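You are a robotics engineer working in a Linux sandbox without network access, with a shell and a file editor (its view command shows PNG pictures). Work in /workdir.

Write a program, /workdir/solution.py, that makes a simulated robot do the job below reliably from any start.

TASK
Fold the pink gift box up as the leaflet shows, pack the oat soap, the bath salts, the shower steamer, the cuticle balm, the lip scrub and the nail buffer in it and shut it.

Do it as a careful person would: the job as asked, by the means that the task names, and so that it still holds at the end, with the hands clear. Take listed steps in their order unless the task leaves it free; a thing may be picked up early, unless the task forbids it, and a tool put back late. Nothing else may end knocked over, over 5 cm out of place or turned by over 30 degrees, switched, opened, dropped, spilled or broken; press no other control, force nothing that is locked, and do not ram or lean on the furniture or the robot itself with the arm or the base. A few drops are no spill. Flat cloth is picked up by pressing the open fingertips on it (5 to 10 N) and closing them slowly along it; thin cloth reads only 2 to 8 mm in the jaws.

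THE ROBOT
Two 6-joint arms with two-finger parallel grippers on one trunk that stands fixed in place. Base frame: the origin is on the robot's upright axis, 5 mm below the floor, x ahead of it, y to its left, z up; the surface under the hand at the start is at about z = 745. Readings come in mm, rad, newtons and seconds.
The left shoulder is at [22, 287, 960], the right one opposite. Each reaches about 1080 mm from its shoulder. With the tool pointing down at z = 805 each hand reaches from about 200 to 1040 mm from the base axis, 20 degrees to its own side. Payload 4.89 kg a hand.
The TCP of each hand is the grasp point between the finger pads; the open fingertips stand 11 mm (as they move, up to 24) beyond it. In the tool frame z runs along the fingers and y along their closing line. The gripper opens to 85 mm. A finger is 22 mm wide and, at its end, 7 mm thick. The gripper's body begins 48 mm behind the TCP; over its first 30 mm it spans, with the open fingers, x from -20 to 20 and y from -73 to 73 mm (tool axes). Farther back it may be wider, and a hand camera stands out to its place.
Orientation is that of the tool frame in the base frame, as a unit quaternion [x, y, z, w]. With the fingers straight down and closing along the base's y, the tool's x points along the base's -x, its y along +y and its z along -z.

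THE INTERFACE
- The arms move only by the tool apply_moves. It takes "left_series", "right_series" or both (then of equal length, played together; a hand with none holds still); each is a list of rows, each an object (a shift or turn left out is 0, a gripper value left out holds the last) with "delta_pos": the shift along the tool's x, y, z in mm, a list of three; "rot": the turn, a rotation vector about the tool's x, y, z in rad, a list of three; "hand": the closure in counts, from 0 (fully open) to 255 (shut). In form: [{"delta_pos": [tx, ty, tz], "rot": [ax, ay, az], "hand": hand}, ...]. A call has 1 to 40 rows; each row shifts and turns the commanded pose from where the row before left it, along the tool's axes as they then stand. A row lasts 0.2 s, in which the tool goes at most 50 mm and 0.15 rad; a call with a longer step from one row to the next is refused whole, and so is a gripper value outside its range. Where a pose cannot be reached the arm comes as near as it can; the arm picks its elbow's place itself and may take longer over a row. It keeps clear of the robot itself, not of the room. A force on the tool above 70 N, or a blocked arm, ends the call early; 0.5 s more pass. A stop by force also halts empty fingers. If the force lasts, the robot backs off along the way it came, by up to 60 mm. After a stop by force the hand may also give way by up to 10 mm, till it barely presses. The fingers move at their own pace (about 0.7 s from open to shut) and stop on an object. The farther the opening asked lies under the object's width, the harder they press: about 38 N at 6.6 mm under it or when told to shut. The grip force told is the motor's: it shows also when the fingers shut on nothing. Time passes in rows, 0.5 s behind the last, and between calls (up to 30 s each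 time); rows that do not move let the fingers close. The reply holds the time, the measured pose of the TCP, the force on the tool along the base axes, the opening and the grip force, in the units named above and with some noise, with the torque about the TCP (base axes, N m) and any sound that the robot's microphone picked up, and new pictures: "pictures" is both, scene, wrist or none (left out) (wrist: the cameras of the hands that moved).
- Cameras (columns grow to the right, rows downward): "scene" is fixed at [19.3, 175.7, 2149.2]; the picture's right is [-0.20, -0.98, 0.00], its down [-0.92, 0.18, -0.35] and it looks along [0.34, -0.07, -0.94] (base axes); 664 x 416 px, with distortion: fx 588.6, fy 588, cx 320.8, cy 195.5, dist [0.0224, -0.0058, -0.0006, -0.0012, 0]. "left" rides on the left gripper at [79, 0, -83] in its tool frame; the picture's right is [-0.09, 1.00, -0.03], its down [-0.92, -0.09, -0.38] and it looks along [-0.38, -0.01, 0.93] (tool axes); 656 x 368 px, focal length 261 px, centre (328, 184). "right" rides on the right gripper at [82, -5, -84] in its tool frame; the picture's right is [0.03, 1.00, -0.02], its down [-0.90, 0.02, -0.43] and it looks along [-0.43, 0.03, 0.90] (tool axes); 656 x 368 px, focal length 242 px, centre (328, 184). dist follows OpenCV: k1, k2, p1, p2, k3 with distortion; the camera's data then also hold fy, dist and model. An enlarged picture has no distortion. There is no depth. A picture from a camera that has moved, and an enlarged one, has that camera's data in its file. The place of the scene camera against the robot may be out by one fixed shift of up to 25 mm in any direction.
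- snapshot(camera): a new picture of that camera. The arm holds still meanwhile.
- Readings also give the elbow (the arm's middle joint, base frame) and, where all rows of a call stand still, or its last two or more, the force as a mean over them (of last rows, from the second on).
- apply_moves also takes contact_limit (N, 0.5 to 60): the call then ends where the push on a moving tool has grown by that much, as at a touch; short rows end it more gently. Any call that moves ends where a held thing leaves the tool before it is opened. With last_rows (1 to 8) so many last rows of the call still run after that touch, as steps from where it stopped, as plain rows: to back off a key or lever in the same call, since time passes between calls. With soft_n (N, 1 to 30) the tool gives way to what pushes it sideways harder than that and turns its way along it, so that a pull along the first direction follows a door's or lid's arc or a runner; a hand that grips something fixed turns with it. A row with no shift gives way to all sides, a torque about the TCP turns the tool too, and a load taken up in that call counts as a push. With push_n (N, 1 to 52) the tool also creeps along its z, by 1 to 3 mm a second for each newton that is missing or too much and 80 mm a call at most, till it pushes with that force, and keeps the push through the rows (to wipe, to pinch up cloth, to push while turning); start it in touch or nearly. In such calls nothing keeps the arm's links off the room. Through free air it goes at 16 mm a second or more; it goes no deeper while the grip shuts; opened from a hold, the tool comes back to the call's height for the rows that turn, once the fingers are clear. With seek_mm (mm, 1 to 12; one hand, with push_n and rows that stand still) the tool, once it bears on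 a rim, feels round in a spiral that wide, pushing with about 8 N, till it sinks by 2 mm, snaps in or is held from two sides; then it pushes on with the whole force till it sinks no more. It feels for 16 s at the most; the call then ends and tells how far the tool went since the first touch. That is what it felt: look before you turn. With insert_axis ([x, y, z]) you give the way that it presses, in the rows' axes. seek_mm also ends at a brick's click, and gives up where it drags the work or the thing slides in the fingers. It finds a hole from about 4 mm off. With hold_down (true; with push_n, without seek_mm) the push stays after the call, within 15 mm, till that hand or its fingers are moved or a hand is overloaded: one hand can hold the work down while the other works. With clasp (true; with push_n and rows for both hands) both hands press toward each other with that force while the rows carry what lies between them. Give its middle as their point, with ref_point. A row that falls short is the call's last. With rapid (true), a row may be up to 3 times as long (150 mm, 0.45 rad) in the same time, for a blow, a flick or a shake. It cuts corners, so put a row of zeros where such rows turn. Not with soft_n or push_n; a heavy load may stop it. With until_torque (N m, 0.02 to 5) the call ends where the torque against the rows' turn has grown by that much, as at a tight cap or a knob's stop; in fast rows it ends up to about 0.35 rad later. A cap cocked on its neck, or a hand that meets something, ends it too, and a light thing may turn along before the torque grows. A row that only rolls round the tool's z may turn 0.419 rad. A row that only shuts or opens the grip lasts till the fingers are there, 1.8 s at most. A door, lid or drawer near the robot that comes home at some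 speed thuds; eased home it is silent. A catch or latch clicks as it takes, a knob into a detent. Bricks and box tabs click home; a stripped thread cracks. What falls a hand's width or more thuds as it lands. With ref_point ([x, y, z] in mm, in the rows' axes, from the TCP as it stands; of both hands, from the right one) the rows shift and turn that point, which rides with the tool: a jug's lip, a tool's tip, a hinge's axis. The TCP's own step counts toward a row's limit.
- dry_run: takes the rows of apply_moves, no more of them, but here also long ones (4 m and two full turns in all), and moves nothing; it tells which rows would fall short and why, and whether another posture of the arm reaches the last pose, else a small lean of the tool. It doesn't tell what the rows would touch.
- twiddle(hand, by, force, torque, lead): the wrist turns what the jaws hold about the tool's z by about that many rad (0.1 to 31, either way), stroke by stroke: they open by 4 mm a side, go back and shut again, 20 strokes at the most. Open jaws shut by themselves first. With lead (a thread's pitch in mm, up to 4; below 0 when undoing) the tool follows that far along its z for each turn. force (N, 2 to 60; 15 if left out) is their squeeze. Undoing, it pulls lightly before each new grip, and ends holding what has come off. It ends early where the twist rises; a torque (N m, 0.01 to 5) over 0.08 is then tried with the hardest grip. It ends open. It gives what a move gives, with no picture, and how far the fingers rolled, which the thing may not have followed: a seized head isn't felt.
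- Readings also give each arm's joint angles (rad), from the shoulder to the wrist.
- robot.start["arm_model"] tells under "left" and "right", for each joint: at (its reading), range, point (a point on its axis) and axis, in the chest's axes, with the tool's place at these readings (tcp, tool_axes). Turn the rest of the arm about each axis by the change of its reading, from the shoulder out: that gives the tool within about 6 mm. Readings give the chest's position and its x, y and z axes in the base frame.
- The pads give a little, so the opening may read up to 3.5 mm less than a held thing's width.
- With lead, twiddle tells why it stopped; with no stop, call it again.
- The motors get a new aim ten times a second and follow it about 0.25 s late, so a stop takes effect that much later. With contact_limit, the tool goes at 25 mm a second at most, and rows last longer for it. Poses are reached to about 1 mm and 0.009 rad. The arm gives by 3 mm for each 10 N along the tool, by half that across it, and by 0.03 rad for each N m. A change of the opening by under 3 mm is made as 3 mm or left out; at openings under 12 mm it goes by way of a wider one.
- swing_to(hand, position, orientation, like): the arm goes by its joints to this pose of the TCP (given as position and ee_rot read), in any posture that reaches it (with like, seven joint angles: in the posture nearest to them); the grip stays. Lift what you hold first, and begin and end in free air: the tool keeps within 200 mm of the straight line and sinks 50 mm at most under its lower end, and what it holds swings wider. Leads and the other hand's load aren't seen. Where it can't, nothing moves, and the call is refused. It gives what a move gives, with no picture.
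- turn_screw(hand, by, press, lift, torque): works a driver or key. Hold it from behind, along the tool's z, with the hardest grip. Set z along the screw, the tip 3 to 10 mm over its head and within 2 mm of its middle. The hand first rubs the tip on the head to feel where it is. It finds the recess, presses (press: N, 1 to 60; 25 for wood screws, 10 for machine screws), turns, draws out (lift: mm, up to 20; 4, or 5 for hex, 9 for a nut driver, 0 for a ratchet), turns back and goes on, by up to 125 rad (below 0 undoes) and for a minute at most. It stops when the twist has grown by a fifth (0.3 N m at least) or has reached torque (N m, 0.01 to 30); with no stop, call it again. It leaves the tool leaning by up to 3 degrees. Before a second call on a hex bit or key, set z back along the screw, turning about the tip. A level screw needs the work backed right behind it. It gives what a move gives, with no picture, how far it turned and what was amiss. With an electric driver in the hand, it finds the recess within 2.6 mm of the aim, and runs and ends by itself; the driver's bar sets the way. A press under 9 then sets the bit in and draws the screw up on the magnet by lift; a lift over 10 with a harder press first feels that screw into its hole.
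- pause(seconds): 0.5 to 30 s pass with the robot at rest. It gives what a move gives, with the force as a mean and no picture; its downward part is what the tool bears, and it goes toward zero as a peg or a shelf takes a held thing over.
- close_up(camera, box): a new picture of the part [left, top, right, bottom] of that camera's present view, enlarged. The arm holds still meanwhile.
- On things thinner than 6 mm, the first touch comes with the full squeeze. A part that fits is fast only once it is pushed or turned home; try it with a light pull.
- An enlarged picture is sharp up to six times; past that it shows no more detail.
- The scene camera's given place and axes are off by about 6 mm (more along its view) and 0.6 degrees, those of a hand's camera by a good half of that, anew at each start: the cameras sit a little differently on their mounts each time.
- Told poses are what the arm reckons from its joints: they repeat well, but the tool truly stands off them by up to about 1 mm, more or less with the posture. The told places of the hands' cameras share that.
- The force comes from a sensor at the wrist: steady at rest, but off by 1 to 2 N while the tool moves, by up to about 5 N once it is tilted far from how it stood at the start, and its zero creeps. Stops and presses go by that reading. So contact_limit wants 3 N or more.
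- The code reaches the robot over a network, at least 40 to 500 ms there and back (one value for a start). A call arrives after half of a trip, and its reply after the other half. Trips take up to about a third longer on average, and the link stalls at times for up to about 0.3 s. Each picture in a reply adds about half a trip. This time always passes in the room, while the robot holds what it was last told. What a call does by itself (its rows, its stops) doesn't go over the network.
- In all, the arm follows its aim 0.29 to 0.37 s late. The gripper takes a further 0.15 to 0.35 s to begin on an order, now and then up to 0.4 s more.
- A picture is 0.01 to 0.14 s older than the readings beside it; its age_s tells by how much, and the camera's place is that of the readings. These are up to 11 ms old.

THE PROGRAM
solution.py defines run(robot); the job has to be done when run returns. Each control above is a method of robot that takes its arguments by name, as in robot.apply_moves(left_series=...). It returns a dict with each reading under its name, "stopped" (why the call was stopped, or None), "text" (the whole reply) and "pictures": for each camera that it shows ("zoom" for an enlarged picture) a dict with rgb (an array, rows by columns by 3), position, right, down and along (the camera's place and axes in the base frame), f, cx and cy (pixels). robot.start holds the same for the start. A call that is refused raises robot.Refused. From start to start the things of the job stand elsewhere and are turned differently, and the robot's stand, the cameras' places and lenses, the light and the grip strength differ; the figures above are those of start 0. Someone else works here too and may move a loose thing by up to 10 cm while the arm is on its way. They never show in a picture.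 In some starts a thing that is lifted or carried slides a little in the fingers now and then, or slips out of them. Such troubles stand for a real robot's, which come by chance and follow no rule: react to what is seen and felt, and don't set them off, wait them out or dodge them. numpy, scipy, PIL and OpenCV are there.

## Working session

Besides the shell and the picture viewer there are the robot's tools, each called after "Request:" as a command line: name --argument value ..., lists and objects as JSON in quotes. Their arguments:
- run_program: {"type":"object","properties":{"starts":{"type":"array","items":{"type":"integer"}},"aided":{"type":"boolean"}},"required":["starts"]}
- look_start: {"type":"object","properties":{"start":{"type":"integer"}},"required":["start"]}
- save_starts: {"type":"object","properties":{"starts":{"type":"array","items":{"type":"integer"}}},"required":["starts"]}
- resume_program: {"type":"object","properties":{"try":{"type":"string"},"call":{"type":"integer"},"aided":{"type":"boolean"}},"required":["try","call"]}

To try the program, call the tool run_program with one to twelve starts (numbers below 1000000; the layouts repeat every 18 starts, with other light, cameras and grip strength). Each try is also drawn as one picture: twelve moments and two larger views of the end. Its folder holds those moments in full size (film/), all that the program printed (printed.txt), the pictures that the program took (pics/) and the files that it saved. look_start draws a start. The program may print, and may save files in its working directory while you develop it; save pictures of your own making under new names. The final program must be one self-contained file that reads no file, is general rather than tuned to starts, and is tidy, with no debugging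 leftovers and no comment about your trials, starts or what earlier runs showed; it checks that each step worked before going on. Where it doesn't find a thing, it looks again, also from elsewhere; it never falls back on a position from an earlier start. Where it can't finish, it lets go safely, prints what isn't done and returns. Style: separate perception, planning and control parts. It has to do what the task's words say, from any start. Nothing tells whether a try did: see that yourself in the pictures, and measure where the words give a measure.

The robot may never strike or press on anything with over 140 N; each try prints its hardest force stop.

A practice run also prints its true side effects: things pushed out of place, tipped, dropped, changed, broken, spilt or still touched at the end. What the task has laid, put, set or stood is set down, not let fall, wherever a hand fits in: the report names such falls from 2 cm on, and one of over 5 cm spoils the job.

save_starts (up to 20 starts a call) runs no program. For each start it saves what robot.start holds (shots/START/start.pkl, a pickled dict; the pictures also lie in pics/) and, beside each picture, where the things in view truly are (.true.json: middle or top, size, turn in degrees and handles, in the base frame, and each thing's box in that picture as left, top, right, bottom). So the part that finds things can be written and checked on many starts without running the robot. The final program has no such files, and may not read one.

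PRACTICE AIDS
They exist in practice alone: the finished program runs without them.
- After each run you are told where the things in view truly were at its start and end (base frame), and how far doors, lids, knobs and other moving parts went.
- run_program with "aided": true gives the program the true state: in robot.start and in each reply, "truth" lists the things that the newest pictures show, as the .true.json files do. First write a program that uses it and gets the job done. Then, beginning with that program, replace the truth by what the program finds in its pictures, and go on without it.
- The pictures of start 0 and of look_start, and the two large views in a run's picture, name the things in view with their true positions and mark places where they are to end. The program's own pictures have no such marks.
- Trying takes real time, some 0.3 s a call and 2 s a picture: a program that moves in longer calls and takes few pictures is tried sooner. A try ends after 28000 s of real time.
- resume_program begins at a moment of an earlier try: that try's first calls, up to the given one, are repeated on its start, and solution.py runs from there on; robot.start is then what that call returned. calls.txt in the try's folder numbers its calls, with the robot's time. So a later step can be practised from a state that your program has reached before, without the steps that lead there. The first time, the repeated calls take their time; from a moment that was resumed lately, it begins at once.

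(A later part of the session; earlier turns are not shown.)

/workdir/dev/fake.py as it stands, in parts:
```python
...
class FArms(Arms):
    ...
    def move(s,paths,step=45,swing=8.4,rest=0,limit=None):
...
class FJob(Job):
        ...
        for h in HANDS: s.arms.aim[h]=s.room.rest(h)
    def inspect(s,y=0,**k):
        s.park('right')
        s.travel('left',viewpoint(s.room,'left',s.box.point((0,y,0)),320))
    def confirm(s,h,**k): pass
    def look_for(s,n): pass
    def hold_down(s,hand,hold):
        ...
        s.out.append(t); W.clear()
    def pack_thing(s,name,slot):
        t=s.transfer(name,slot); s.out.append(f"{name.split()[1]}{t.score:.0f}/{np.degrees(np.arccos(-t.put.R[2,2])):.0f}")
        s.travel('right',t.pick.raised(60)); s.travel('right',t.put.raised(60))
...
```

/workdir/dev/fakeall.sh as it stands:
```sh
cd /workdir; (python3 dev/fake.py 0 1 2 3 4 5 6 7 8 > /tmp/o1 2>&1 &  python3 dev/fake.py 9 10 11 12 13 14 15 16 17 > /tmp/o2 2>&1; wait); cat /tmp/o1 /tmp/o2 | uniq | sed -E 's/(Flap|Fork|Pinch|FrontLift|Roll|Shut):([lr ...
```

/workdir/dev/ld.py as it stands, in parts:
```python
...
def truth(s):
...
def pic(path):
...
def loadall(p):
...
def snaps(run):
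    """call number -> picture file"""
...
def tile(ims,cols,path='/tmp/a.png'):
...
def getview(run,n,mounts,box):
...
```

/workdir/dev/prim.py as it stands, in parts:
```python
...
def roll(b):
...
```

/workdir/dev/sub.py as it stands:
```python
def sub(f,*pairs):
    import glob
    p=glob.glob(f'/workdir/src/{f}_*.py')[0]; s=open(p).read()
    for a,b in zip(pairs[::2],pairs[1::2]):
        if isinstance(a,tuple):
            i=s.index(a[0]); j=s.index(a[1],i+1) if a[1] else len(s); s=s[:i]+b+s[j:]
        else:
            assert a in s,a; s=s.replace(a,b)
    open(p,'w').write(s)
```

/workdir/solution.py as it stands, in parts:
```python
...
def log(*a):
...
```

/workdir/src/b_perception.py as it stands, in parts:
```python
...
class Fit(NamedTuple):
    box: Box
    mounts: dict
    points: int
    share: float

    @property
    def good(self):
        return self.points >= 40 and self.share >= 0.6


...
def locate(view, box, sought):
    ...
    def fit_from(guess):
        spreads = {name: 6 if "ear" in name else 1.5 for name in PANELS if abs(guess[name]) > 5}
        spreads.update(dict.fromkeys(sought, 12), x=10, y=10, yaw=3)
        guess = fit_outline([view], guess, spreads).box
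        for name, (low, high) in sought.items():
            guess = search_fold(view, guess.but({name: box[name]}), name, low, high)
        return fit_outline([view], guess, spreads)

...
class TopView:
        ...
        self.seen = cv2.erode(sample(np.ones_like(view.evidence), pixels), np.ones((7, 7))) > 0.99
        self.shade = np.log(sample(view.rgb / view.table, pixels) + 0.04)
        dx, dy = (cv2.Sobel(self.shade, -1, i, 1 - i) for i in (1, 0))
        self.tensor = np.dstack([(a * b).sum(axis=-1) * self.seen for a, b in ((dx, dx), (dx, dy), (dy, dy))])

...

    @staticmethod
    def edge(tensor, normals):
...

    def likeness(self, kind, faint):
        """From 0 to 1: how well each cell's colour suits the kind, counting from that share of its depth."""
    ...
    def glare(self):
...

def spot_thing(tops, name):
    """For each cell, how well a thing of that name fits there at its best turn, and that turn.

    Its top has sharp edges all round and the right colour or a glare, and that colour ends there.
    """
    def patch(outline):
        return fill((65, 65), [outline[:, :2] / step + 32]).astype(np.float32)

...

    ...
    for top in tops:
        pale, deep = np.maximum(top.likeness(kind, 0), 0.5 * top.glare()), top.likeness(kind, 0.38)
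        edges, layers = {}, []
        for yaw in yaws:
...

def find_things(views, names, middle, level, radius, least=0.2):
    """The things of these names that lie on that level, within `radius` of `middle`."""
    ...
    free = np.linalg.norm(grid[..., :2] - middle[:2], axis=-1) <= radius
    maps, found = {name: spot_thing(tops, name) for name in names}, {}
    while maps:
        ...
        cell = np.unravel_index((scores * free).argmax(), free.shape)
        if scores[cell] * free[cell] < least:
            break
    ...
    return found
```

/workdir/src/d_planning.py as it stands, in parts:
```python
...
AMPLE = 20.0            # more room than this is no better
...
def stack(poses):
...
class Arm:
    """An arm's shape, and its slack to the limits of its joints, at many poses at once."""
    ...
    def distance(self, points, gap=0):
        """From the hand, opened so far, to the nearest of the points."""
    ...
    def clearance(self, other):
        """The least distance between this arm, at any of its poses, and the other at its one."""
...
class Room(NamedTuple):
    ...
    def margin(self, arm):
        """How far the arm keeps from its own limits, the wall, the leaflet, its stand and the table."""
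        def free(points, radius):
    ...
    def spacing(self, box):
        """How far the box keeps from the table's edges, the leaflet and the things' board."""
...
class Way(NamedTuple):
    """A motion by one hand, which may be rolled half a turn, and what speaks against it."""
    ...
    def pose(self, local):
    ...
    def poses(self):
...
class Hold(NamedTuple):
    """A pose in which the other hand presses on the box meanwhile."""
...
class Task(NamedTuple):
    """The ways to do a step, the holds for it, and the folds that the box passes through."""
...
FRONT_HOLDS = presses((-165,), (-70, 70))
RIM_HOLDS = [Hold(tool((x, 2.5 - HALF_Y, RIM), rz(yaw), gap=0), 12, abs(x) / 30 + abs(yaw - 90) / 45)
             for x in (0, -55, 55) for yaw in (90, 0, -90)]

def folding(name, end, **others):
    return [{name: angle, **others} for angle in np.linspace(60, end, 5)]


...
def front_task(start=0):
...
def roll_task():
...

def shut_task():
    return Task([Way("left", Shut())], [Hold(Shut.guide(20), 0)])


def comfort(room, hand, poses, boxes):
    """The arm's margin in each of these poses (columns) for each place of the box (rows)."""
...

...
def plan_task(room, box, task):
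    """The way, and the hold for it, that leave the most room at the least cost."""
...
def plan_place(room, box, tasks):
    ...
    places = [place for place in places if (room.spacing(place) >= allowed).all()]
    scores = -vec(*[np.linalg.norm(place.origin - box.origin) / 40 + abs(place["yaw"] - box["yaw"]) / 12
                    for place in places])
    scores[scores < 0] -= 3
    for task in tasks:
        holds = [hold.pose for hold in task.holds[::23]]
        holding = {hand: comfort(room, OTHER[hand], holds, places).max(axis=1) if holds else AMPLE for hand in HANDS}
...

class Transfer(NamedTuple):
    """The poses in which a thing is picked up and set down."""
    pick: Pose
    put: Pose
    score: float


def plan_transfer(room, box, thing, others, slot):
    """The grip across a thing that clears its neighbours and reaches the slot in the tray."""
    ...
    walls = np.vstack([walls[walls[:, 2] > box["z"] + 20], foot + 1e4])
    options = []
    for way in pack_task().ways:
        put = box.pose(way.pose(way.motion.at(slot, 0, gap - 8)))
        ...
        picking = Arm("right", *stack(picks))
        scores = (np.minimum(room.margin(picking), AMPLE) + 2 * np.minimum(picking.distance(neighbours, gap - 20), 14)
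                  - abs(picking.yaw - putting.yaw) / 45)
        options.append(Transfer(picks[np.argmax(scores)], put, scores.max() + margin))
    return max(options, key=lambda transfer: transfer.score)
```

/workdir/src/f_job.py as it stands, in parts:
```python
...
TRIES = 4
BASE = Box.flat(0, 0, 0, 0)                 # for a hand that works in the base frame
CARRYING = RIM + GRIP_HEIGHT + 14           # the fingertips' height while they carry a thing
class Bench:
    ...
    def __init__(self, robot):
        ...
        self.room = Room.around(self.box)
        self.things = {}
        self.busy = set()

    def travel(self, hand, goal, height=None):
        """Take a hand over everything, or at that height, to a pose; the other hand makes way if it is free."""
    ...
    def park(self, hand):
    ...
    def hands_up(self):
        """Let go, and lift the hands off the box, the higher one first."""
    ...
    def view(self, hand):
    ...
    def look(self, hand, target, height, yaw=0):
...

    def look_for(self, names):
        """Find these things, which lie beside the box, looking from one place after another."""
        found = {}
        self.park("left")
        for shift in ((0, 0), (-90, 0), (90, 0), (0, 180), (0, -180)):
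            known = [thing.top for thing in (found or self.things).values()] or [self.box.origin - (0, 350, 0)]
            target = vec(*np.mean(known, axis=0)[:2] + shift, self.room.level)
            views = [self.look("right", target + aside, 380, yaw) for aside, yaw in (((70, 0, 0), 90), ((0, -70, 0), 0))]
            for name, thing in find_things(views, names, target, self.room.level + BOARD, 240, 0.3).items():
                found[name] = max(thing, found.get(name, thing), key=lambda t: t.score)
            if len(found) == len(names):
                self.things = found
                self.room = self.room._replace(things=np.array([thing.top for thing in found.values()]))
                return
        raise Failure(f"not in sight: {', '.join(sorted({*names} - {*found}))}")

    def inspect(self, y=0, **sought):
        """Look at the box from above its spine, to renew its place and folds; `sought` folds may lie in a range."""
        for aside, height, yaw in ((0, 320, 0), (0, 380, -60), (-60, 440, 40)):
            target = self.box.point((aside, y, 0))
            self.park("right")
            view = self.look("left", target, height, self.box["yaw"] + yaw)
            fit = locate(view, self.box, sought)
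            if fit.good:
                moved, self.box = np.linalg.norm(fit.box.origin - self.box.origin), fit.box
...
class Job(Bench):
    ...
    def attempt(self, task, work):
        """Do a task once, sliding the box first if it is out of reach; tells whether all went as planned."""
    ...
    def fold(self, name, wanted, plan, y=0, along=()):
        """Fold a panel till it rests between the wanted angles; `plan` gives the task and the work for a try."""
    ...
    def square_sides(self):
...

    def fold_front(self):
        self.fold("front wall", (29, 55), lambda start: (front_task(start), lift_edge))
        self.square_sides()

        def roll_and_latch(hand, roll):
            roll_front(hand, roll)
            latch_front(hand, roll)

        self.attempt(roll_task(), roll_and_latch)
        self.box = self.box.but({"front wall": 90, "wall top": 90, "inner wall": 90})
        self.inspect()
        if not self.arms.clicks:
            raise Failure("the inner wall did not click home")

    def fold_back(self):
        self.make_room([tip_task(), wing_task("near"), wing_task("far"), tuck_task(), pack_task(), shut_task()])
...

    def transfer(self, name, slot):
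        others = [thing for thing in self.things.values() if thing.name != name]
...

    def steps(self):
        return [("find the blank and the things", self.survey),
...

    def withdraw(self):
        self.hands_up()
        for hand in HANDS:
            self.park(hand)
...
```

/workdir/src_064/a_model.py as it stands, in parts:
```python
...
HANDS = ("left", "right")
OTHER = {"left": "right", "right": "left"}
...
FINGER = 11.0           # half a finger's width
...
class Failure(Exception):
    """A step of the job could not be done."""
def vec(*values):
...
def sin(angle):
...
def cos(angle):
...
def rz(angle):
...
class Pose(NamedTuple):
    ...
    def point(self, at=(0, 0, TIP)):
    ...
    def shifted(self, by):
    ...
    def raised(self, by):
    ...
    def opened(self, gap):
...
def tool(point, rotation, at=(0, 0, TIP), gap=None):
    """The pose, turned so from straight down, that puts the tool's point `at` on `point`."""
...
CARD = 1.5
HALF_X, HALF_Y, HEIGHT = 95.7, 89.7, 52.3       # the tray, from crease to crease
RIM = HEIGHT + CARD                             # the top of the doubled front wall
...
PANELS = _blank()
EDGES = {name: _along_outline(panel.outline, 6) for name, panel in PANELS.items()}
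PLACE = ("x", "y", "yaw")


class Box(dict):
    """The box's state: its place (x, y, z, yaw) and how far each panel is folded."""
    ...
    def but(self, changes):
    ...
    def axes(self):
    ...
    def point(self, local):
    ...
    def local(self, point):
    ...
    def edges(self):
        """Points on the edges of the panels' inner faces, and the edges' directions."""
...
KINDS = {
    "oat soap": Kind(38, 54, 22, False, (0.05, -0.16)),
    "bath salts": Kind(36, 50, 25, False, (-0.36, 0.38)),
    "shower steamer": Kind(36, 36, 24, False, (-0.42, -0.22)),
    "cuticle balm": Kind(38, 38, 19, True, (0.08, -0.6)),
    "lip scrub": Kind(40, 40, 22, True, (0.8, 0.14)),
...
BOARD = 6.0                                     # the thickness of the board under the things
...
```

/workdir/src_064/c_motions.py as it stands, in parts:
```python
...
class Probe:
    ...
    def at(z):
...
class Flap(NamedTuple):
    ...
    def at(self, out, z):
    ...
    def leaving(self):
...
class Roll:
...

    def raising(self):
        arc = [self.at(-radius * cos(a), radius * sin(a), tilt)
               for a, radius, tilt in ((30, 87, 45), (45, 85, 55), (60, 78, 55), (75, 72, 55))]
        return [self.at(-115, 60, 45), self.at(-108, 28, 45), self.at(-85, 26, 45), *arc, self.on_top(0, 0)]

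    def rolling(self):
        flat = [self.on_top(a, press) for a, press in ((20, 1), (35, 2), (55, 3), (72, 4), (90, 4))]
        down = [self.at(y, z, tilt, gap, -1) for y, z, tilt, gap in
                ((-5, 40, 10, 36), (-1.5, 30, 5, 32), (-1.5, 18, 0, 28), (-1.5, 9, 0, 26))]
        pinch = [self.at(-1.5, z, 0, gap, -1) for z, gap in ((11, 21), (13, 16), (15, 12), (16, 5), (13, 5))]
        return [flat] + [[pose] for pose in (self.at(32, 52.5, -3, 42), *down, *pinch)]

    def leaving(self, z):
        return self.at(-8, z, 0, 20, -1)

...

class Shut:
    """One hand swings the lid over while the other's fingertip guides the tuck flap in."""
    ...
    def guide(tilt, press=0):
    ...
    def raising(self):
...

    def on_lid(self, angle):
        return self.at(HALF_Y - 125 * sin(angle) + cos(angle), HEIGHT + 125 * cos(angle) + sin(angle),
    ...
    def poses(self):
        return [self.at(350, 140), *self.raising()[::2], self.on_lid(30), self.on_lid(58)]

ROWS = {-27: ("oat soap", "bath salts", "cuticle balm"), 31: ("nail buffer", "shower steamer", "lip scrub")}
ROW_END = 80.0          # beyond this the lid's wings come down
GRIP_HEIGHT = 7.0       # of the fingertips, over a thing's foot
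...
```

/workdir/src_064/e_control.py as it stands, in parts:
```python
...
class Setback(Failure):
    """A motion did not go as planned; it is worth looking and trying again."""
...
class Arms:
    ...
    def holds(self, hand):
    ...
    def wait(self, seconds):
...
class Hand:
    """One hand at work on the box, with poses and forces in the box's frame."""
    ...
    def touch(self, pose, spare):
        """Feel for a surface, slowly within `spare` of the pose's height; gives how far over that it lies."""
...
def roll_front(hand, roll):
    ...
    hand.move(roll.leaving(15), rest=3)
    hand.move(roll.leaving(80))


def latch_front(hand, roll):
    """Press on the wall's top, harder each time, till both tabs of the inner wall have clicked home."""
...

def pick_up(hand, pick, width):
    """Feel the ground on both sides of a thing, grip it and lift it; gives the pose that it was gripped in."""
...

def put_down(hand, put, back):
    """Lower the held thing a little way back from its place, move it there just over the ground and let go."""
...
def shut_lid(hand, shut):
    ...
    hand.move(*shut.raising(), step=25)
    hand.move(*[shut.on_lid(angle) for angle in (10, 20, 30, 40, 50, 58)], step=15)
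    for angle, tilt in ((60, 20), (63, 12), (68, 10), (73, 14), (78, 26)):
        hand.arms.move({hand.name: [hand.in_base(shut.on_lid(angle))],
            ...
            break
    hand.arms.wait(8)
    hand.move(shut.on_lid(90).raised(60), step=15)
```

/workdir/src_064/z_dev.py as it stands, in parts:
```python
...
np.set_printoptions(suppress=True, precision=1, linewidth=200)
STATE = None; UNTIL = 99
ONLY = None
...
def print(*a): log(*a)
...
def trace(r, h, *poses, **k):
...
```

View /tmp/a.png

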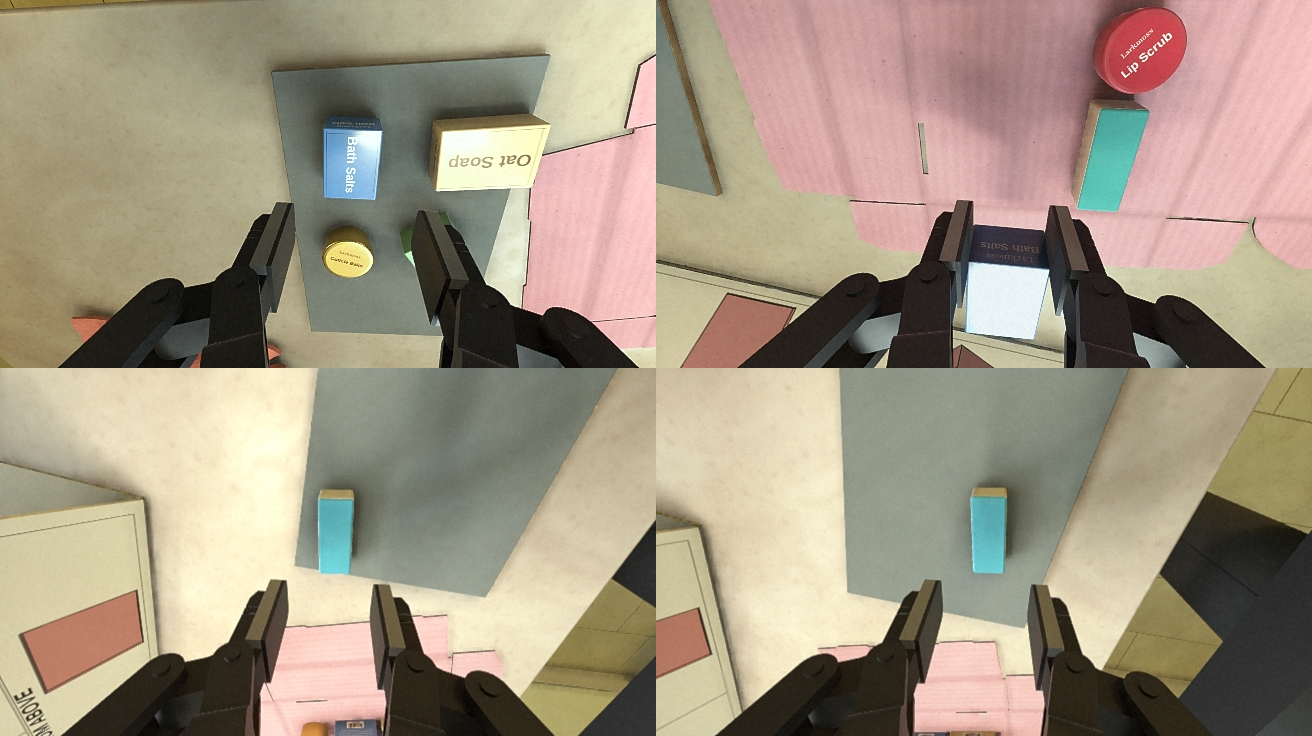

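```bash
cd /workdir; cat > /tmp/t.py <<'E'
exec(open('/workdir/dev/ld.py').read())
import os
print({t.get('tilt') for s in os.listdir('shots') for k,t in truth(s).items() if k in KINDS})
for s in map(int,sys.argv[1:]):
    r=f'067_start{s}'; st=loadall(f'runs/{r}/states.pkl')[-1]; box=Box(st['box']); name=None; o=[]
    for l in open(f'runs/{r}/log.txt'):
        m=re.match(r'(\d+)@\d+ +things (\w+):\S+$',l)
        if m: name=[k for k in KINDS if m[2] in k][0]
        m=re.match(r'(\d+)@\d+ +confirm',l)
        if m:
            v=getview(r,int(m[1]),st['mounts'],box)
            tr=[x for x in open(f'runs/{r}/trace.txt') if x.startswith(f'{int(m[1])+1} ')][0]
            p=vec(*re.search(r'\[(.*?)\]',tr)[1].split()); p[2]=box['z']+CARD+CARRYING-GRIP_HEIGHT+KINDS[name].height
            F=find_things([v],[name],p,p[2]-KINDS[name].height,45,0.05)
            o.append(name.split()[1]+(f':{F[name].score:.2f}{((F[name].top-p)@box.axes)[:2].round().astype(int).tolist()}s{F[name].scale:.2f}' if F else ':-'))
    print(s,*o)
E
(python3 /tmp/t.py 100 104 105 106 > /tmp/o1 & python3 /tmp/t.py 107 109 111 112 > /tmp/o2; wait); cat /tmp/o1 /tmp/o2
```

```text
{0, 1}
100 balm:0.48[9, 3]s0.92 soap:0.26[8, 2]s0.98 salts:0.52[8, 2]s1.07 steamer:0.53[10, 2]s0.98 buffer:0.67[10, 2]s1.05 scrub:0.44[6, 1]s1.03
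104 balm:0.60[3, -1]s0.94 scrub:0.49[5, 2]s0.91 buffer:0.53[3, 1]s1.01 steamer:0.47[4, 3]s1.00 salts:0.57[7, 3]s0.95 soap:0.65[6, 2]s0.98
105 scrub:0.26[7, 2]s1.00 buffer:0.49[2, 0]s1.04 balm:0.37[7, 2]s0.91 steamer:0.40[6, 2]s1.00 soap:0.36[8, 3]s1.06 salts:0.43[9, 2]s1.00
106 buffer:0.69[5, 0]s1.06 scrub:0.13[7, 0]s0.88 salts:0.42[36, -1]s0.90 steamer:0.20[6, 0]s1.02 balm:0.35[6, 1]s1.01 soap:0.43[7, 2]s1.00
{0, 1}
107 scrub:0.10[-1, -1]s1.06 balm:0.12[1, 0]s1.00 salts:- salts:0.44[6, 0]s0.94 soap:0.13[6, 0]s1.00 steamer:0.09[7, 0]s0.94 buffer:0.40[-2, -1]s1.06
109 salts:0.56[7, 1]s1.08 soap:0.22[4, 2]s0.91 balm:0.76[5, 1]s1.05 steamer:0.60[5, 1]s0.92 scrub:0.52[4, 2]s0.88 buffer:0.50[4, 1]s0.97
111 soap:0.34[5, 3]s1.01 balm:0.44[4, 2]s0.94 salts:0.55[5, 3]s1.03 scrub:0.36[5, 2]s0.88 steamer:0.30[5, 3]s0.98 buffer:0.66[4, 1]s0.95
112 balm:0.17[6, 1]s0.94 buffer:0.41[8, 1]s0.92 scrub:0.20[8, 0]s0.95 steamer:0.18[7, 2]s1.06 salts:0.52[7, 1]s1.04 soap:0.19[7, 1]s0.97
```

```bash
cd /workdir && cat > /tmp/t.py <<'E'
exec(open('/workdir/dev/ld.py').read())
ims=[]
for s,ns in ((107,(0,4)),(112,(0,2)),(106,(1,3))):
    r=f'067_start{s}'; st=loadall(f'runs/{r}/states.pkl')[-1]; box=Box(st['box'])
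    C=[int(l.split('@')[0]) for l in open(f'runs/{r}/log.txt') if 'confirm' in l]
    print([getview(r,n,st['mounts'],box).table.round().tolist() for n in sorted(snaps(r))[4:16]])
    ims+=[pic(snaps(r)[C[i]])['rgb'][:,100:556] for i in ns]
tile(ims,3)
E
python3 /tmp/t.py | sed 's/\.0//g; s/, /,/g'
```

```text
[[218,208,172],[221,207,173],[229,219,181],[215,205,170],[224,205,170],[229,218,181],[209,191,158],[227,217,180],[206,193,161],[216,205,171],[197,180,149],[210,198,167]]
[[198,184,156],[198,188,154],[181,172,139],[196,185,156],[179,166,132],[191,180,151],[185,172,137],[221,211,181],[189,178,145],[206,196,164],[216,203,164],[204,192,156]]
[[197,192,158],[164,158,126],[214,204,164],[189,183,150],[149,141,113],[204,197,161],[151,143,115],[157,148,121],[192,184,149],[174,165,133],[191,182,148],[169,161,130]]
```

View /tmp/a.png

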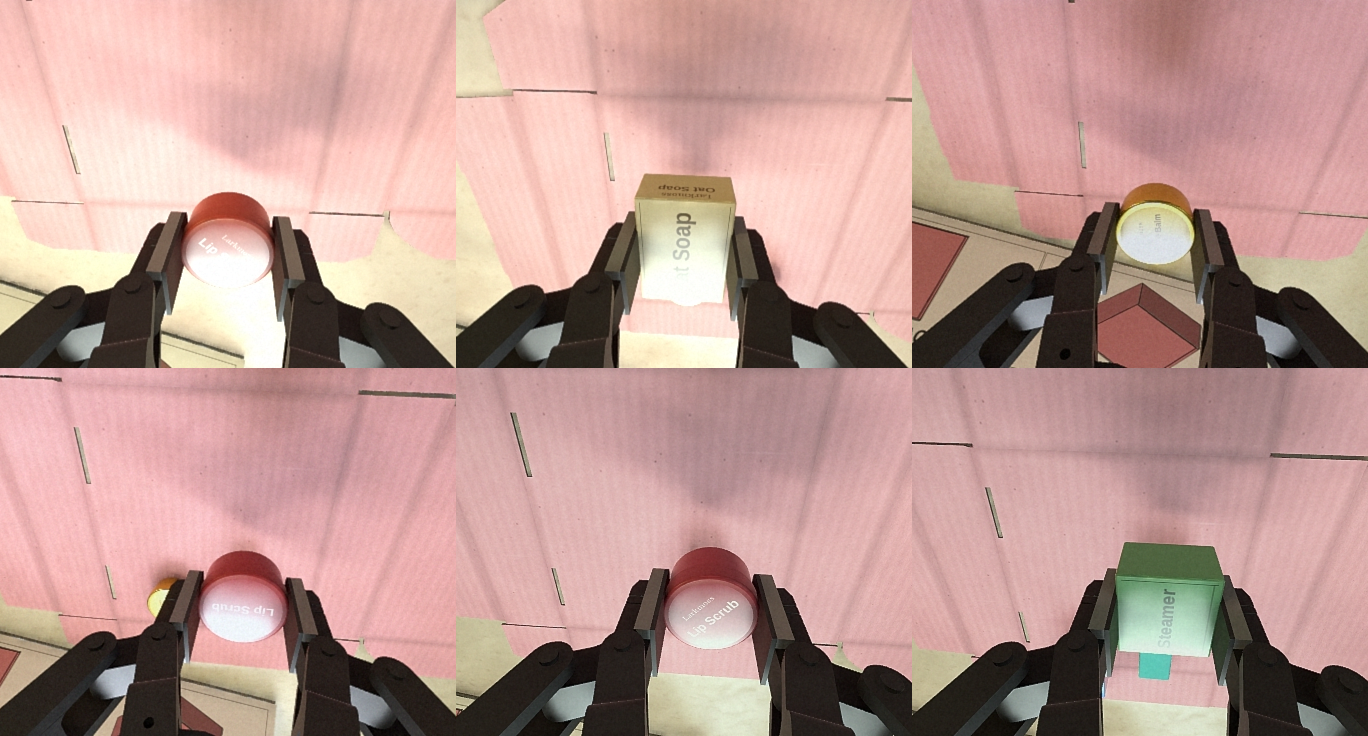

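```bash
cd /workdir && cat > /tmp/e.py <<'E'
exec(open('dev/sub.py').read())
sub('b',"def spot_thing(tops, name):","def spot_thing(tops, name, trust):",
'''and that colour ends there.
''','''and that colour ends there.
    Any colour counts for as much as `trust`.
''',
"pale, deep = np.maximum(top.likeness(kind, 0), 0.5 * top.glare()), top.likeness(kind, 0.38)\n        edges, layers = {}, []",
"pale = np.maximum(top.likeness(kind, 0), np.maximum(0.5 * top.glare(), trust))\n        deep, edges, layers = top.likeness(kind, 0.38), {}, []",
"def find_things(views, names, middle, level, radius, least=0.2):","def find_things(views, names, middle, level, radius, trust=0.0):",
"spot_thing(tops, name) for","spot_thing(tops, name, trust) for",
"if scores[cell] * free[cell] < least:","if scores[cell] * free[cell] < (0.2 if trust else 0.3):")
sub('a','''PLACE = ("x", "y", "yaw")
''','''LATCHED = dict.fromkeys(("near front ear", "far front ear", "front wall", "wall top", "inner wall"), 90.0)
''','''    @property
    def origin(self):''','''    def loose(self):
        """The panels that are folded and free to spring."""
        held = LATCHED if LATCHED.items() <= self.items() else ()
        return [name for name in PANELS if abs(self[name]) > 5 and name not in held]

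    @property
    def origin(self):''')
sub('b',"for name in PANELS if abs(guess[name]) > 5}","for name in guess.loose()}")
sub('z',"STATE = None;",'PLACE = ("x", "y", "yaw")\nSTATE = None;')
sub('c',('class Shut:','    @staticmethod'),'''class Shut(NamedTuple):
    """One hand swings the lid over while the other's fingertip guides the tuck flap in."""
    start: float

''',
("    def raising(self):\n        arc = [self.at(HALF_Y + 205","    def on_lid"),'''    def raising(self):
        if self.start > 30:
            return [self.on_lid(self.start - 15).raised(30), self.on_lid(self.start - 15)]
        arc = [self.at(HALF_Y + 205 * cos(a), 205 * sin(a)) for a in (12, 25, 40, 60, 80, 90)]
        return [self.at(350, 140), self.at(350, 12), self.at(300, 12), *arc]

    def swinging(self):
        return [self.on_lid(a) for a in (10, 20, 30, 40, 50, 58) if a > self.start - 15]

    def tucking(self):
        """The lid's angles, and how far the guiding finger leans at each."""
        return [(a, tilt) for a, tilt in ((60, 20), (63, 12), (68, 10), (73, 14), (78, 26)) if a > self.start - 15]

''',
"return [self.at(350, 140), *self.raising()[::2], self.on_lid(30), self.on_lid(58)]","return self.raising() + self.swinging()[1::2]")
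sub('d',('def shut_task():','def comfort'),'''def shut_task(start=0):
    return Task([Way("left", Shut(start))], [Hold(Shut.guide(20), 0)])


''',
('def plan_transfer','    options = []\n    for way in pack_task'),'''def next_slot(packed, thing):
    """The place for a thing in its row of the tray, next to the packed ones, given by their rims."""
    y = next(y for y, names in ROWS.items() if thing.name in names)
    end = min([ROW_END] + [rim[:, 0].min() - 4 for rim in packed if abs(rim[:, 1] - y).min() < 28])
    return vec(end - thing.kind.length * (1 + thing.scale) / 4, y, CARD)


def in_tray(box, thing):
    return bool((abs(box.local(thing.top)[:2]) < (HALF_X, HALF_Y)).all())


def clear_of_flaps(rim):
    """Whether a thing in the tray leaves room for the lid's wings and tuck flap."""
    return abs(rim[:, 0]).max() < ROW_END + 7 and rim[:, 1].min() > 18 - HALF_Y


def plan_transfer(room, box, thing, others, packed):
    """The grip across a thing that clears its neighbours and reaches its slot in the tray."""
    kind, gap, slot = thing.kind, thing.kind.width * thing.scale + 16, next_slot(packed, thing)
    period = 15 if kind.round else 90 if kind.width == kind.length else 180
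    foot = vec(*thing.top[:2], room.level + (CARD if in_tray(box, thing) else BOARD))
    card = box.edges()[0]
    walls = np.vstack([card[card[:, 2] > box["z"] + 20], foot + 1e4])
    neighbours = np.vstack([other.rim()[0] for other in others] + [box.point(rim) for rim in packed] + [walls[::2]])
''',
'''        scores = (np.minimum(room.margin(picking), AMPLE) + 2 * np.minimum(picking.distance(neighbours, gap - 20), 14)
                  - abs(picking.yaw - putting.yaw) / 45)
        options.append(Transfer(picks[np.argmax(scores)], put, scores.max() + margin))''',
'''        free = np.minimum(picking.distance(neighbours, gap - 20), 14)
        scores = np.minimum(room.margin(picking), AMPLE) + 2 * free - abs(picking.yaw - putting.yaw) / 45
        best = np.argmax(scores)
        options.append(Transfer(picks[best], put, free[best], scores[best] + margin))''',
'''    """The poses in which a thing is picked up and set down."""
    pick: Pose
    put: Pose
''','''    """The poses in which a thing is picked up and set down, and the room for the fingers round it."""
    pick: Pose
    put: Pose
    free: float
''')
sub('e',('def pick_up','def put_down'),'''def take_hold(hand, pick, width):
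    """Feel the ground on both sides of a thing and grip it; gives the pose that it was gripped in."""
    hand.move(pick.raised(60), pick.raised(35))
    ground = hand.touch(pick.raised(FINGER * abs(pick.R[2, 0]) - GRIP_HEIGHT), 6)
    if ground > 6:
        raise Setback("a finger came down on something")
    grip = pick.raised(ground)
    hand.move(grip, step=5)
    hand.move(grip.opened(0), rest=2)
    if abs(hand.arms.gap(hand.name) / width - 1) > 0.25:
        hand.move(grip, rest=2)
        raise Setback("the grip was amiss")
    return grip


''',
'''    hand.move(*[shut.on_lid(angle) for angle in (10, 20, 30, 40, 50, 58)], step=15)
    for angle, tilt in ((60, 20), (63, 12), (68, 10), (73, 14), (78, 26)):''','''    hand.move(shut.raising()[-1], *shut.swinging(), step=15)
    for angle, tilt in shut.tucking():''',
"    hand.arms.wait(8)\n    hand.move(shut.on_lid(90)","    hand.arms.wait(12)\n    hand.move(shut.on_lid(90)")
sub('f',"        self.things = {}\n","        self.things = {}                    # those still to be packed\n        self.packed = []                    # the rims of the others, in the box's frame\n        self.grip = None                    # the pose in which the last thing was taken\n",
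('    def look_for','    def inspect'),'''    def look_for(self, names):
        """Find these things, which lie beside the box or have fallen into it, from one place after another."""
        found = {}
        self.park("left")
        for shift in ((0, 0), (-90, 0), None, (90, 0), (0, 180), (0, -180)):
            known = [thing.top for thing in (found or self.things).values()] or [self.box.origin - (0, 350, 0)]
            target = vec(*np.mean(known, axis=0)[:2] + shift, self.room.level) if shift else self.box.origin
            views = [self.look("right", target + aside, 380, yaw)
                     for aside, yaw in (((70, 0, 0), 90), ((0, -70, 0), 0))]
            for name, thing in find_things(views, list(KINDS), target, self.room.level + BOARD, 240).items():
                if name in names:
                    found[name] = max(thing, found.get(name, thing), key=lambda t: t.score)
            if len(found) == len(names):
                self.things = found
                self.room = self.room._replace(things=np.array([thing.top for thing in found.values()]))
                return
        raise Failure(f"not in sight: {', '.join(sorted({*names} - {*found}))}")

    def sight(self, thing, radius=25):
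        """The thing as the right hand's camera shows it now, if it is near the expected place."""
        level = thing.top[2] - thing.kind.height
        return find_things([self.view("right")], [thing.name], thing.top, level, radius, 0.4).get(thing.name)

''',
('    def fold_front','    def fold_back'),'''    def fold_front(self):
        self.fold("front wall", (29, 55), lambda start: (front_task(start), lift_edge))
        for _ in range(TRIES):
            self.square_sides()
            self.attempt(roll_task(), roll_front)
            if self.arms.clicks:
                self.box = self.box.but(LATCHED)
                self.inspect()
                return
            self.inspect(-60, **{"front wall": (20, 90), "wall top": (0, 90), "inner wall": (0, 90)})
        raise Failure("the inner wall did not click home")

''',
('    def transfer(self','    def steps'),'''    def transfer(self, name):
        others = [thing for thing in self.things.values() if thing.name != name]
        return plan_transfer(self.room, self.box, self.things[name], others, self.packed)

    def pack_thing(self, name):
        """Take a thing to its slot, looking at it before the grip, in the grip and where it is set down."""
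        hand, pick = Hand(self.arms, BASE, Way("right", None)), self.transfer(name).pick
        self.travel("right", pick.shifted(-75 * pick.R[:, 2]), CARRYING)
        thing = self.sight(self.things[name])
        if not thing:
            raise Setback("it is not where it was")
        self.things[name] = thing
        pick, put, *_ = self.transfer(name)
        self.grip = take_hold(hand, pick, thing.kind.width)
        if np.linalg.norm((self.sight(thing, 45) or thing).top - thing.top) > 11:
            hand.move(self.grip, rest=2)
            raise Setback("it was gripped by its end")
        hand.move(self.grip.raised(45).opened(0), step=12)
        if not self.arms.holds("right"):
            raise Setback("it slipped out")
        self.travel("right", put.raised(CARRYING - GRIP_HEIGHT).opened(0), CARRYING)
        self.confirm("right", strict=True)
        put_down(hand, put, -self.box.axes[:, 0])
        meant = thing._replace(top=self.box.point(next_slot(self.packed, thing) + (0, 0, thing.kind.height)))
        self.things[name] = self.sight(meant) or meant
        if self.things[name] is meant:
            raise Setback("it is not where it was put")

    def put_back(self):
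        if self.arms.holds("right"):
            self.travel("right", self.grip.raised(45).opened(0), CARRYING)
            put_down(Hand(self.arms, BASE, Way("right", None)), self.grip, np.zeros(3))

    def tick_off(self):
        """Count as packed what lies well in the tray: in its slot, in nothing's way or out of the fingers' reach."""
        for name, thing in list(self.things.items()):
            rim = self.box.local(thing.rim()[0])
            astray = np.linalg.norm((rim.mean(axis=0) - next_slot(self.packed, thing))[:2])
            if in_tray(self.box, thing) and (clear_of_flaps(rim) and (astray < 12 or len(self.things) == 1)
                                             or self.transfer(name).free == 0):
                self.packed.append(rim)
                del self.things[name]

    def pack(self):
        self.look_for(list(KINDS))
        for _ in range(len(KINDS) + 2 * TRIES):
            name = max(self.things, key=lambda n: (in_tray(self.box, self.things[n]), self.transfer(n).score))
            try:
                self.pack_thing(name)
            except Setback as setback:
                print(f"setback with the {name}: {setback}")
                self.put_back()
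                self.hands_up()
                self.inspect()
                self.look_for(list(self.things))
            self.tick_off()
            if not self.things:
                return
        raise Failure(f"not packed: {', '.join(self.things)}")

    def shut(self):
        self.inspect(60)
        for _ in range(TRIES):
            if self.attempt(shut_task(self.box["lid"]), shut_lid):
                self.box = self.box.but({"back wall": 90, "lid": 90, "tuck flap": 90})
            self.inspect(200, **{"back wall": (10, 90), "lid": (0, 90), "tuck flap": (0, 90)})
            if self.box["back wall"] + self.box["lid"] > 174:
                return
        raise Failure("the lid springs open")

''',
"    def withdraw(self):\n","    def withdraw(self):\n        self.put_back()\n")
sub('e','''    hand.move(roll.leaving(80))
''','''    hand.move(roll.leaving(80))
    latch_front(hand, roll)
''')
E
python3 /tmp/e.py; python3 - <<'E'
s=open('/workdir/dev/fake.py').read()
s=s.replace("V='-v'","PLACE=('x','y','yaw'); V='-v'")
i=s.index("    def pack_thing"); j=s.index("FOOT=")
s=s[:i]+'''    def pack_thing(s,name):
        t=s.transfer(name); s.out.append(f"{name.split()[1]}{t.score:.0f}/{np.degrees(np.arccos(-t.put.R[2,2])):.0f}")
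        s.travel('right',t.pick.raised(60)); s.travel('right',t.put.raised(60))
        th=s.things[name]; s.things[name]=th._replace(top=s.box.point(next_slot(s.packed,th)+(0,0,22)),yaw=s.box['yaw'])
'''+s[j:]
open('/workdir/dev/fake.py','w').write(s)
E
grep -n "PLACE" src/[a-y]*.py; bash dev/fakeall.sh
```

```text
0 l lf r l r l l r Fork:l-10 l [-40,0,0]:l20 r lf l l l 6s rows=1741
1 l lf r r r l l r l l [-40,-40,0]:l20 r lf l l Shut:l20(r5 c60) 4s rows=1696
2 l [-40,0,8]:l20 lf l r r l l r l l [0,-80,0]:l20 r lf l l scrub70/12 salts54/0 Shut:l20(r-2 c61) 5s rows=1747
3 l lf r r r l l r l l r lf l l steamer69/12 l 5s rows=1678
4 l [-20,0,-24]:l20 lf r r r l l r l l r lf [20,0,-8]:l20 l Flap:l20(r-1 c21) salts58/0 Shut:l6(r-3 c35) 7s rows=1716
5 l lf r r r l l r l l [-40,0,0]:l20 r lf l l Shut:l20(r1 c53) 4s rows=1709
6 l [-20,0,0]:l20 lf r r r l l r l l [60,-80,8]:l20 r lf l l l 4s rows=1648
7 lf [80,0,-8]:l20 l r r r l l r l l [0,0,8]:l20 r lf [0,-40,-24]:l20 l l buffer62/12 l 7s rows=1761
8 r Flap:rf-3 r r r l l r l l [-40,-40,0]:l20 r lf [20,0,-8]:l20 l l l 8s rows=1722
9 l [-40,0,-8]:l20 lf r r r l l r l l [0,-40,0]:l20 r lf l l l 4s rows=1717
10 l [-40,0,0]:l20 lf r r r l l r l l [-20,-40,8]:l20 r lf l l scrub70/12 l 4s rows=1750
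11 r [-20,0,0]:l20 rf r l r l l r l FAIL the hands have no room 6s rows=844
12 r [-60,-40,-24]:l20 lf r r r l l r l l r lf l l buffer70/12 balm64/24 Shut:l-7 5s rows=1664
13 l [-60,-40,8]:l20 lf l r r l l [20,-40,-16]:l20 r [0,0,8]:l20 l l [-20,-40,8]:l20 l lf [80,0,16]:l20 Flap:l-14 [20,-40,0]:l20(r-8 c23) Flap:l7(r3 c35) salts46/24 balm67/24 soap68/12 buffer33/24 scrub67/24 steamer70/12 [-20,0,-8]:l20(r-24 c73) Shut:l20(r1 c60) 7s rows=1939
14 Flap:rf20(r1 c24) [0,0,8]:l20 r r l r l l r l [20,-80,0]:l20 l [0,40,8]:l20 r lf FAIL the hands have no room 15s rows=1233
15 l [20,0,0]:l20 lf r r r l l r l l r lf [40,0,-24]:l20 l Flap:l20(r-1 c21) Shut:l4(r-4 c39) 9s rows=1683
16 l lf r r r l l r l l r lf Flap:r6 l l 9s rows=1601
17 r lf l r r l l r l [60,-40,0]:l20 l r lf [20,40,-16]:l20 l l l 13s rows=1770
```

```bash
cd /workdir && cat dev/foot.json; echo; python3 dev/fake.py 11 -v | tail -6 | cut -c1-200; python3 dev/fake.py 14 -v | tail -8 | cut -c1-200; cat dev/near_edge.py | head -40; cat > /tmp/t.py <<'E'
exec(open('/workdir/dev/ld.py').read())
tile([np.array(Image.open(f'shots/{s}/pics/000_scene.png').convert('RGB').crop((130,60,530,330)).resize((600,405),3)) for s in (11,14,13,0)],2)
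E
python3 /tmp/t.py
```

```text
[715.0, 942.0, 999.0, 918.0, 630.0, 857.0, 691.0, 631.0, 667.0, 820.0, 967.0, 620.0, 1012.0, 1025.0, 583.0, 685.0, 757.0, 652.0]
FrontLift:r20 hold[0.0,-7.0] to90/20 cam180
Pinch:l20
Pinch:l20
Roll:r20 hold[0.0,29.0] to90/35 cam180
Fork:l11 hold[-55.0,-87.0] to-180/0 cam-90
FAIL the hands have no room 6s rows=844
Roll:r20 hold[0.0,29.0] to90/35 cam180
Fork:l11 hold[-55.0,-87.0] to-180/0 cam-90
Pinch[20,-80,0]:l20
Fork:l20 hold[0.0,-87.0] to-180/0 cam-90
Pinch[0,40,8]:l20
Pinch:r20
Flap:lf20 hold[0.0,179.0] to-90/20 cam180
FAIL the hands have no room 15s rows=1233
def near_edge(views, box):
    """The table's edge toward the robot, as its x abreast of the box and its skew."""
    xs, ys = np.meshgrid(np.arange(-400.0, -60), np.arange(-300.0, 450, 8))
    skews, scores = np.arange(-20, 20.1, 0.5), []
    for skew in skews:
        grid, total, count = box.origin + np.dstack([xs - ys * sin(skew) / cos(skew), ys, 0 * xs]), 0, 20
        for view in views:
            pixels = view.project(grid)
            shade = np.log(sample(view.rgb, pixels) / view.table + 0.04)
            usable = sample(~view.pink, pixels) > 0.99
            usable = usable[:, 4:] & usable[:, :-4] & (shade[:, 4:].max(axis=-1) > -1)
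            step = np.linalg.norm(shade[:, 4:] - shade[:, :-4], axis=-1)
            total, count = total + (usable * step / (step + 0.15)).sum(axis=0), count + usable.sum(axis=0)
        scores.append(total / count)
    row, column = np.unravel_index(np.argmax(scores), np.shape(scores))
    return box["x"] + xs[0, column + 2], skews[row], np.max(scores)
```

View /tmp/a.png

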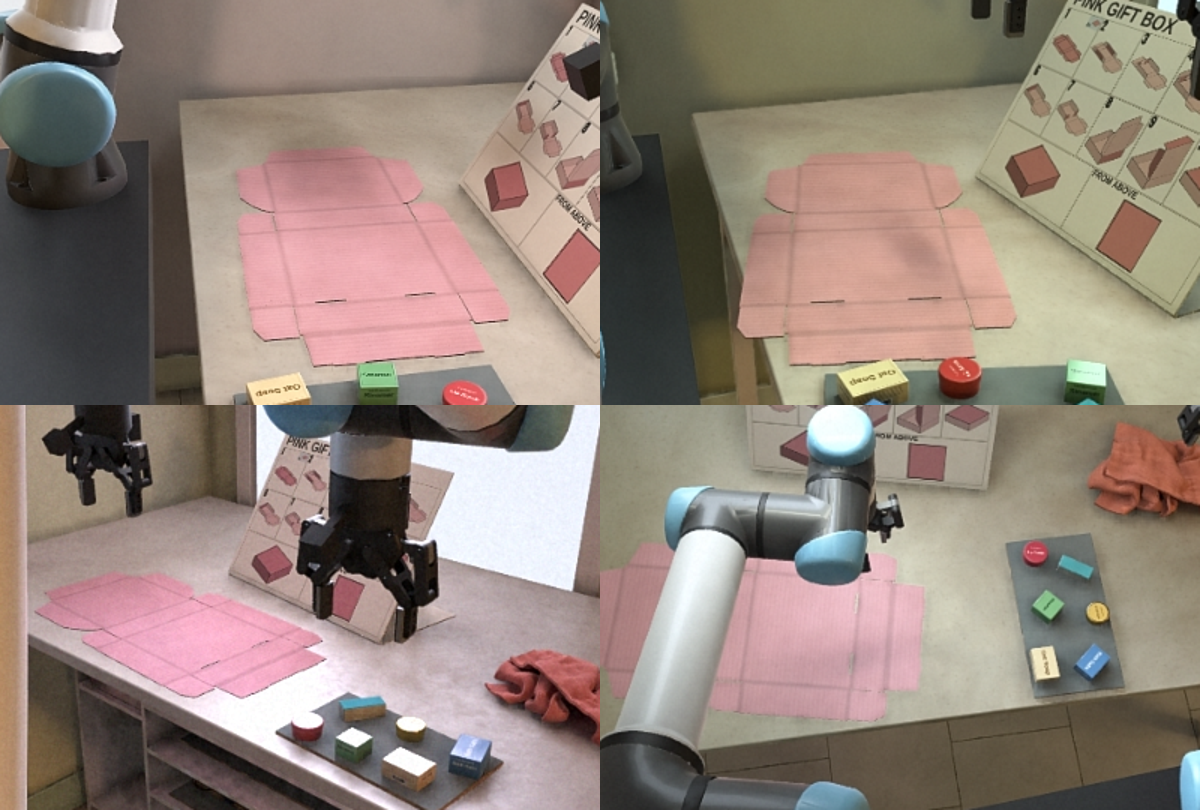

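```bash
cd /workdir && cat > dev/why.py <<'E'
__name__='x'; exec(open('/workdir/dev/fake.py').read())
def why(room,box,task):
    print(' box',[round(box[k]) for k in PLACE],'spacing',room.spacing(box))
    for way in task.ways:
        W=Arm(way.hand,*stack([box.pose(p) for p in way.poses()])); m=room.margin(W)
        o=f"  {way.hand}{' f'*way.flipped} c{way.cost:.0f} room{m.min():.0f}@{m.argmin()} slack{W.slack.min():.0f}"
        if task.holds and m.min()>-40:
            H=comfort(room,OTHER[way.hand],[h.pose for h in task.holds],[box])[0]
            C=np.array([W.clearance(Arm(OTHER[way.hand],*box.pose(h.pose)[:2])) if x>0 else -99 for h,x in zip(task.holds,H)])
            o+=f" holds ok {(H>0).sum()} best clear {C.max():.0f}"
        print(o)
P=FJob.perform
def perform(s,task,work,check=False):
    p=plan_task(s.room,s.box,task)
    if p.margin<0: print(type(p.way.motion).__name__,p.margin); why(s.room,s.box,task)
    P(s,task,work,check)
FJob.perform=perform
for n in map(int,sys.argv[1:]):
    print('layout',n); j=FJob(n)
    try:
        for name,f in j.steps()[1:]: f()
    except Failure as e: print('FAIL',e)
E
(python3 dev/why.py 11 13 0 > /tmp/o1 & python3 dev/why.py 14 12 8 > /tmp/o2; wait); cat /tmp/o1 /tmp/o2
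```

```text
layout 11
Fork -44.32471639328341
 box [400, 267, -2] spacing [37.8  0.  46.9 81.1]
  left c1 room-44@1 slack-44
  left f c3 room-44@1 slack-44
  right c9 room55@5 slack55 holds ok 9 best clear -81
  right f c11 room-39@5 slack-39 holds ok 9 best clear -81
FAIL the hands have no room
layout 13
Flap -13.896085275656418
 box [860, 141, 16] spacing [ 38.6 138.6   3.6   9.3]
  left c0 room105@0 slack264 holds ok 29 best clear 16
  left f c4 room-8@2 slack-8 holds ok 29 best clear 16
  left c3 room105@0 slack243 holds ok 29 best clear 0
  left f c7 room17@2 slack17 holds ok 29 best clear 0
  right c8 room-87@2 slack-87
  right f c12 room-87@2 slack-87
layout 0
Fork -10.49363539452807
 box [510, 239, -16] spacing [  0.    0.   45.3 210.1]
  left c1 room44@1 slack172 holds ok 9 best clear 6
  left f c3 room-45@10 slack-45
  right c9 room-51@0 slack-51
  right f c11 room-51@0 slack-51
layout 14
Flap -43.31464555522854
 box [403, 145, 4] spacing [72.1 63.3 68.1 32.6]
  left c0 room-102@1 slack-102
  left f c4 room-102@1 slack-102
  left c3 room-95@1 slack-95
  left f c7 room-95@1 slack-95
  right c8 room27@1 slack104 holds ok 674 best clear -11
  right f c12 room27@1 slack104 holds ok 674 best clear -11
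FAIL the hands have no room
layout 12
Shut -7.092328801770805
 box [742, 90, 1] spacing [148.3  98.5   4.5 -21.2]
  left c0 room-7@0 slack194 holds ok 1 best clear 72
layout 8
Flap -2.769800708726848
 box [467, 229, -4] spacing [ 7.8  0.  63.7 -3.5]
  left c4 room-56@1 slack-37
  left f c0 room-9@1 slack236 holds ok 617 best clear 68
  right c7 room-50@1 slack93
  right f c3 room-3@1 slack93 holds ok 680 best clear 67
```

```bash
cd /workdir && cat > /tmp/e.py <<'E'
exec(open('dev/sub.py').read())
sub('d',('    for task in tasks:\n        holds = [hold.pose','class Transfer'),'''
    def reach(task):
        """How well each way of the task (rows) suits each place (columns), as if the arms could not meet."""
        holds = [hold.pose for hold in task.holds[::1 + len(task.holds) // 32]]
        holding = {hand: comfort(room, OTHER[hand], holds, places).max(axis=1) if holds else AMPLE for hand in HANDS}
        return np.array([np.minimum(comfort(room, way.hand, way.poses(), places).min(axis=1), holding[way.hand])
                         - way.cost for way in task.ways])

    first, *later = tasks
    scores += sum(reach(task).max(axis=0) for task in later) / 3
    hopes, yaws = scores + reach(first), vec(*[place["yaw"] for place in places])
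    options = [(row[i], way, i) for way, row in zip(first.ways, hopes)
               for i in {places.index(box), *(np.argmax(row - 1e4 * (yaws != yaw)) for yaw in set(yaws))}]
    best, best_score = box, -np.inf
    for hope, way, i in sorted(options, key=lambda option: -option[0]):
        if hope <= best_score:
            break
        score = scores[i] + plan_task(room, places[i], first._replace(ways=[way])).margin - way.cost
        if score > best_score:
            best, best_score = places[i], score
    return best


''',
'''    scores = -vec(*[np.linalg.norm(place.origin - box.origin) / 40 + abs(place["yaw"] - box["yaw"]) / 12
                    for place in places])
    scores[scores < 0] -= 3
''','''    scores = -vec(*[np.linalg.norm(place.origin - box.origin) / 60 + abs(place["yaw"] - box["yaw"]) / 18
                    + 2 * (place != box) for place in places])
''',
('RIM_HOLDS = ','def folding'),'''RIM_HOLDS = [hold._replace(pose=hold.pose.shifted((x, 0, 0)), cost=hold.cost + abs(x) / 30) for x in (0, -55, 55)
             for hold in [Hold(tool((0, 2.5 - HALF_Y, RIM), rz(yaw), gap=0), 12, abs(yaw - 90) / 45)
                          for yaw in (90, 0, -90)] + [Hold(Shut.guide(20), 12, 5)]]


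''')
E
python3 /tmp/e.py; bash dev/fakeall.sh
```

```text
0 l lf r l r l l r l l [-40,0,0]:l20 r lf l l l 6s rows=1727
1 l lf r r r l l r l l [-40,-40,0]:l20 r lf l l Shut:l20(r5 c60) 4s rows=1680
2 l [-40,0,8]:l20 lf l r r l l r l l [0,-80,0]:l20 r lf l l scrub70/12 salts54/0 Shut:l20(r-2 c61) 5s rows=1730
3 l lf r r r l l r l l r lf l l steamer69/12 l 5s rows=1666
4 l [-20,0,-24]:l20 lf r r r l l r l l r lf [20,0,-8]:l20 l Flap:l20(r-1 c21) salts58/0 Shut:l6(r-3 c35) 7s rows=1701
5 l lf r r r l l r l l [-40,0,0]:l20 r lf l l Shut:l20(r1 c53) 4s rows=1695
6 l [-20,0,0]:l20 lf r r r l l r l l [60,-80,8]:l20 r lf l l l 4s rows=1634
7 lf [80,0,-8]:l20 l r r r l l r l l [0,0,8]:l20 r lf [0,-40,-24]:l20 l l buffer62/12 l 7s rows=1745
8 r Flap:rf-3 r r r l l r l l [-40,-40,0]:l20 r lf [20,0,-8]:l20 l l l 9s rows=1708
9 l [-40,0,-8]:l20 lf r r r l l r l l [0,-40,0]:l20 r lf l l l 4s rows=1702
10 l [-40,0,0]:l20 lf r r r l l r l l [-20,-40,8]:l20 r lf l l scrub70/12 l 4s rows=1734
11 r [-20,0,0]:l20 rf r l r l l r l [60,-40,8]:l20 Fork:l8 [0,0,8]:l20 r lf [20,40,-16]:l20 l l l 12s rows=1847
12 r [-60,-40,-24]:l20 lf r r r l l r l l r lf l l buffer70/12 balm64/24 Shut:l-7 6s rows=1648
13 l [-60,-40,8]:l20 lf l r r l l [20,-40,-16]:l20 r l l [20,-40,24]:l20 l lf Flap:l-13(r-18 c21) Flap:l8(r-18 c33) salts67/24 balm70/12 buffer50/24 scrub67/24 steamer70/12 Shut:l20(r-8 c53) 6s rows=1777
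14 rf [0,0,8]:l20 r r l r l l r l [20,-80,0]:l20 l [0,40,8]:l20 r lf [-20,40,-24]:l20 Flap:l1 l salts62/12 l 29s rows=1830
15 l [20,0,0]:l20 lf r r r l l r l l r lf [40,0,-24]:l20 l Flap:l20(r-1 c21) Shut:l4(r-4 c39) 9s rows=1668
16 l lf r r r l l r l l r lf Flap:r6 l l 10s rows=1586
17 r lf l r r l l r l [60,-40,0]:l20 l r lf [20,40,-16]:l20 l l l 13s rows=1756
```

```bash
cd /workdir && python3 dev/mk.py
```

```text
(no output)
```

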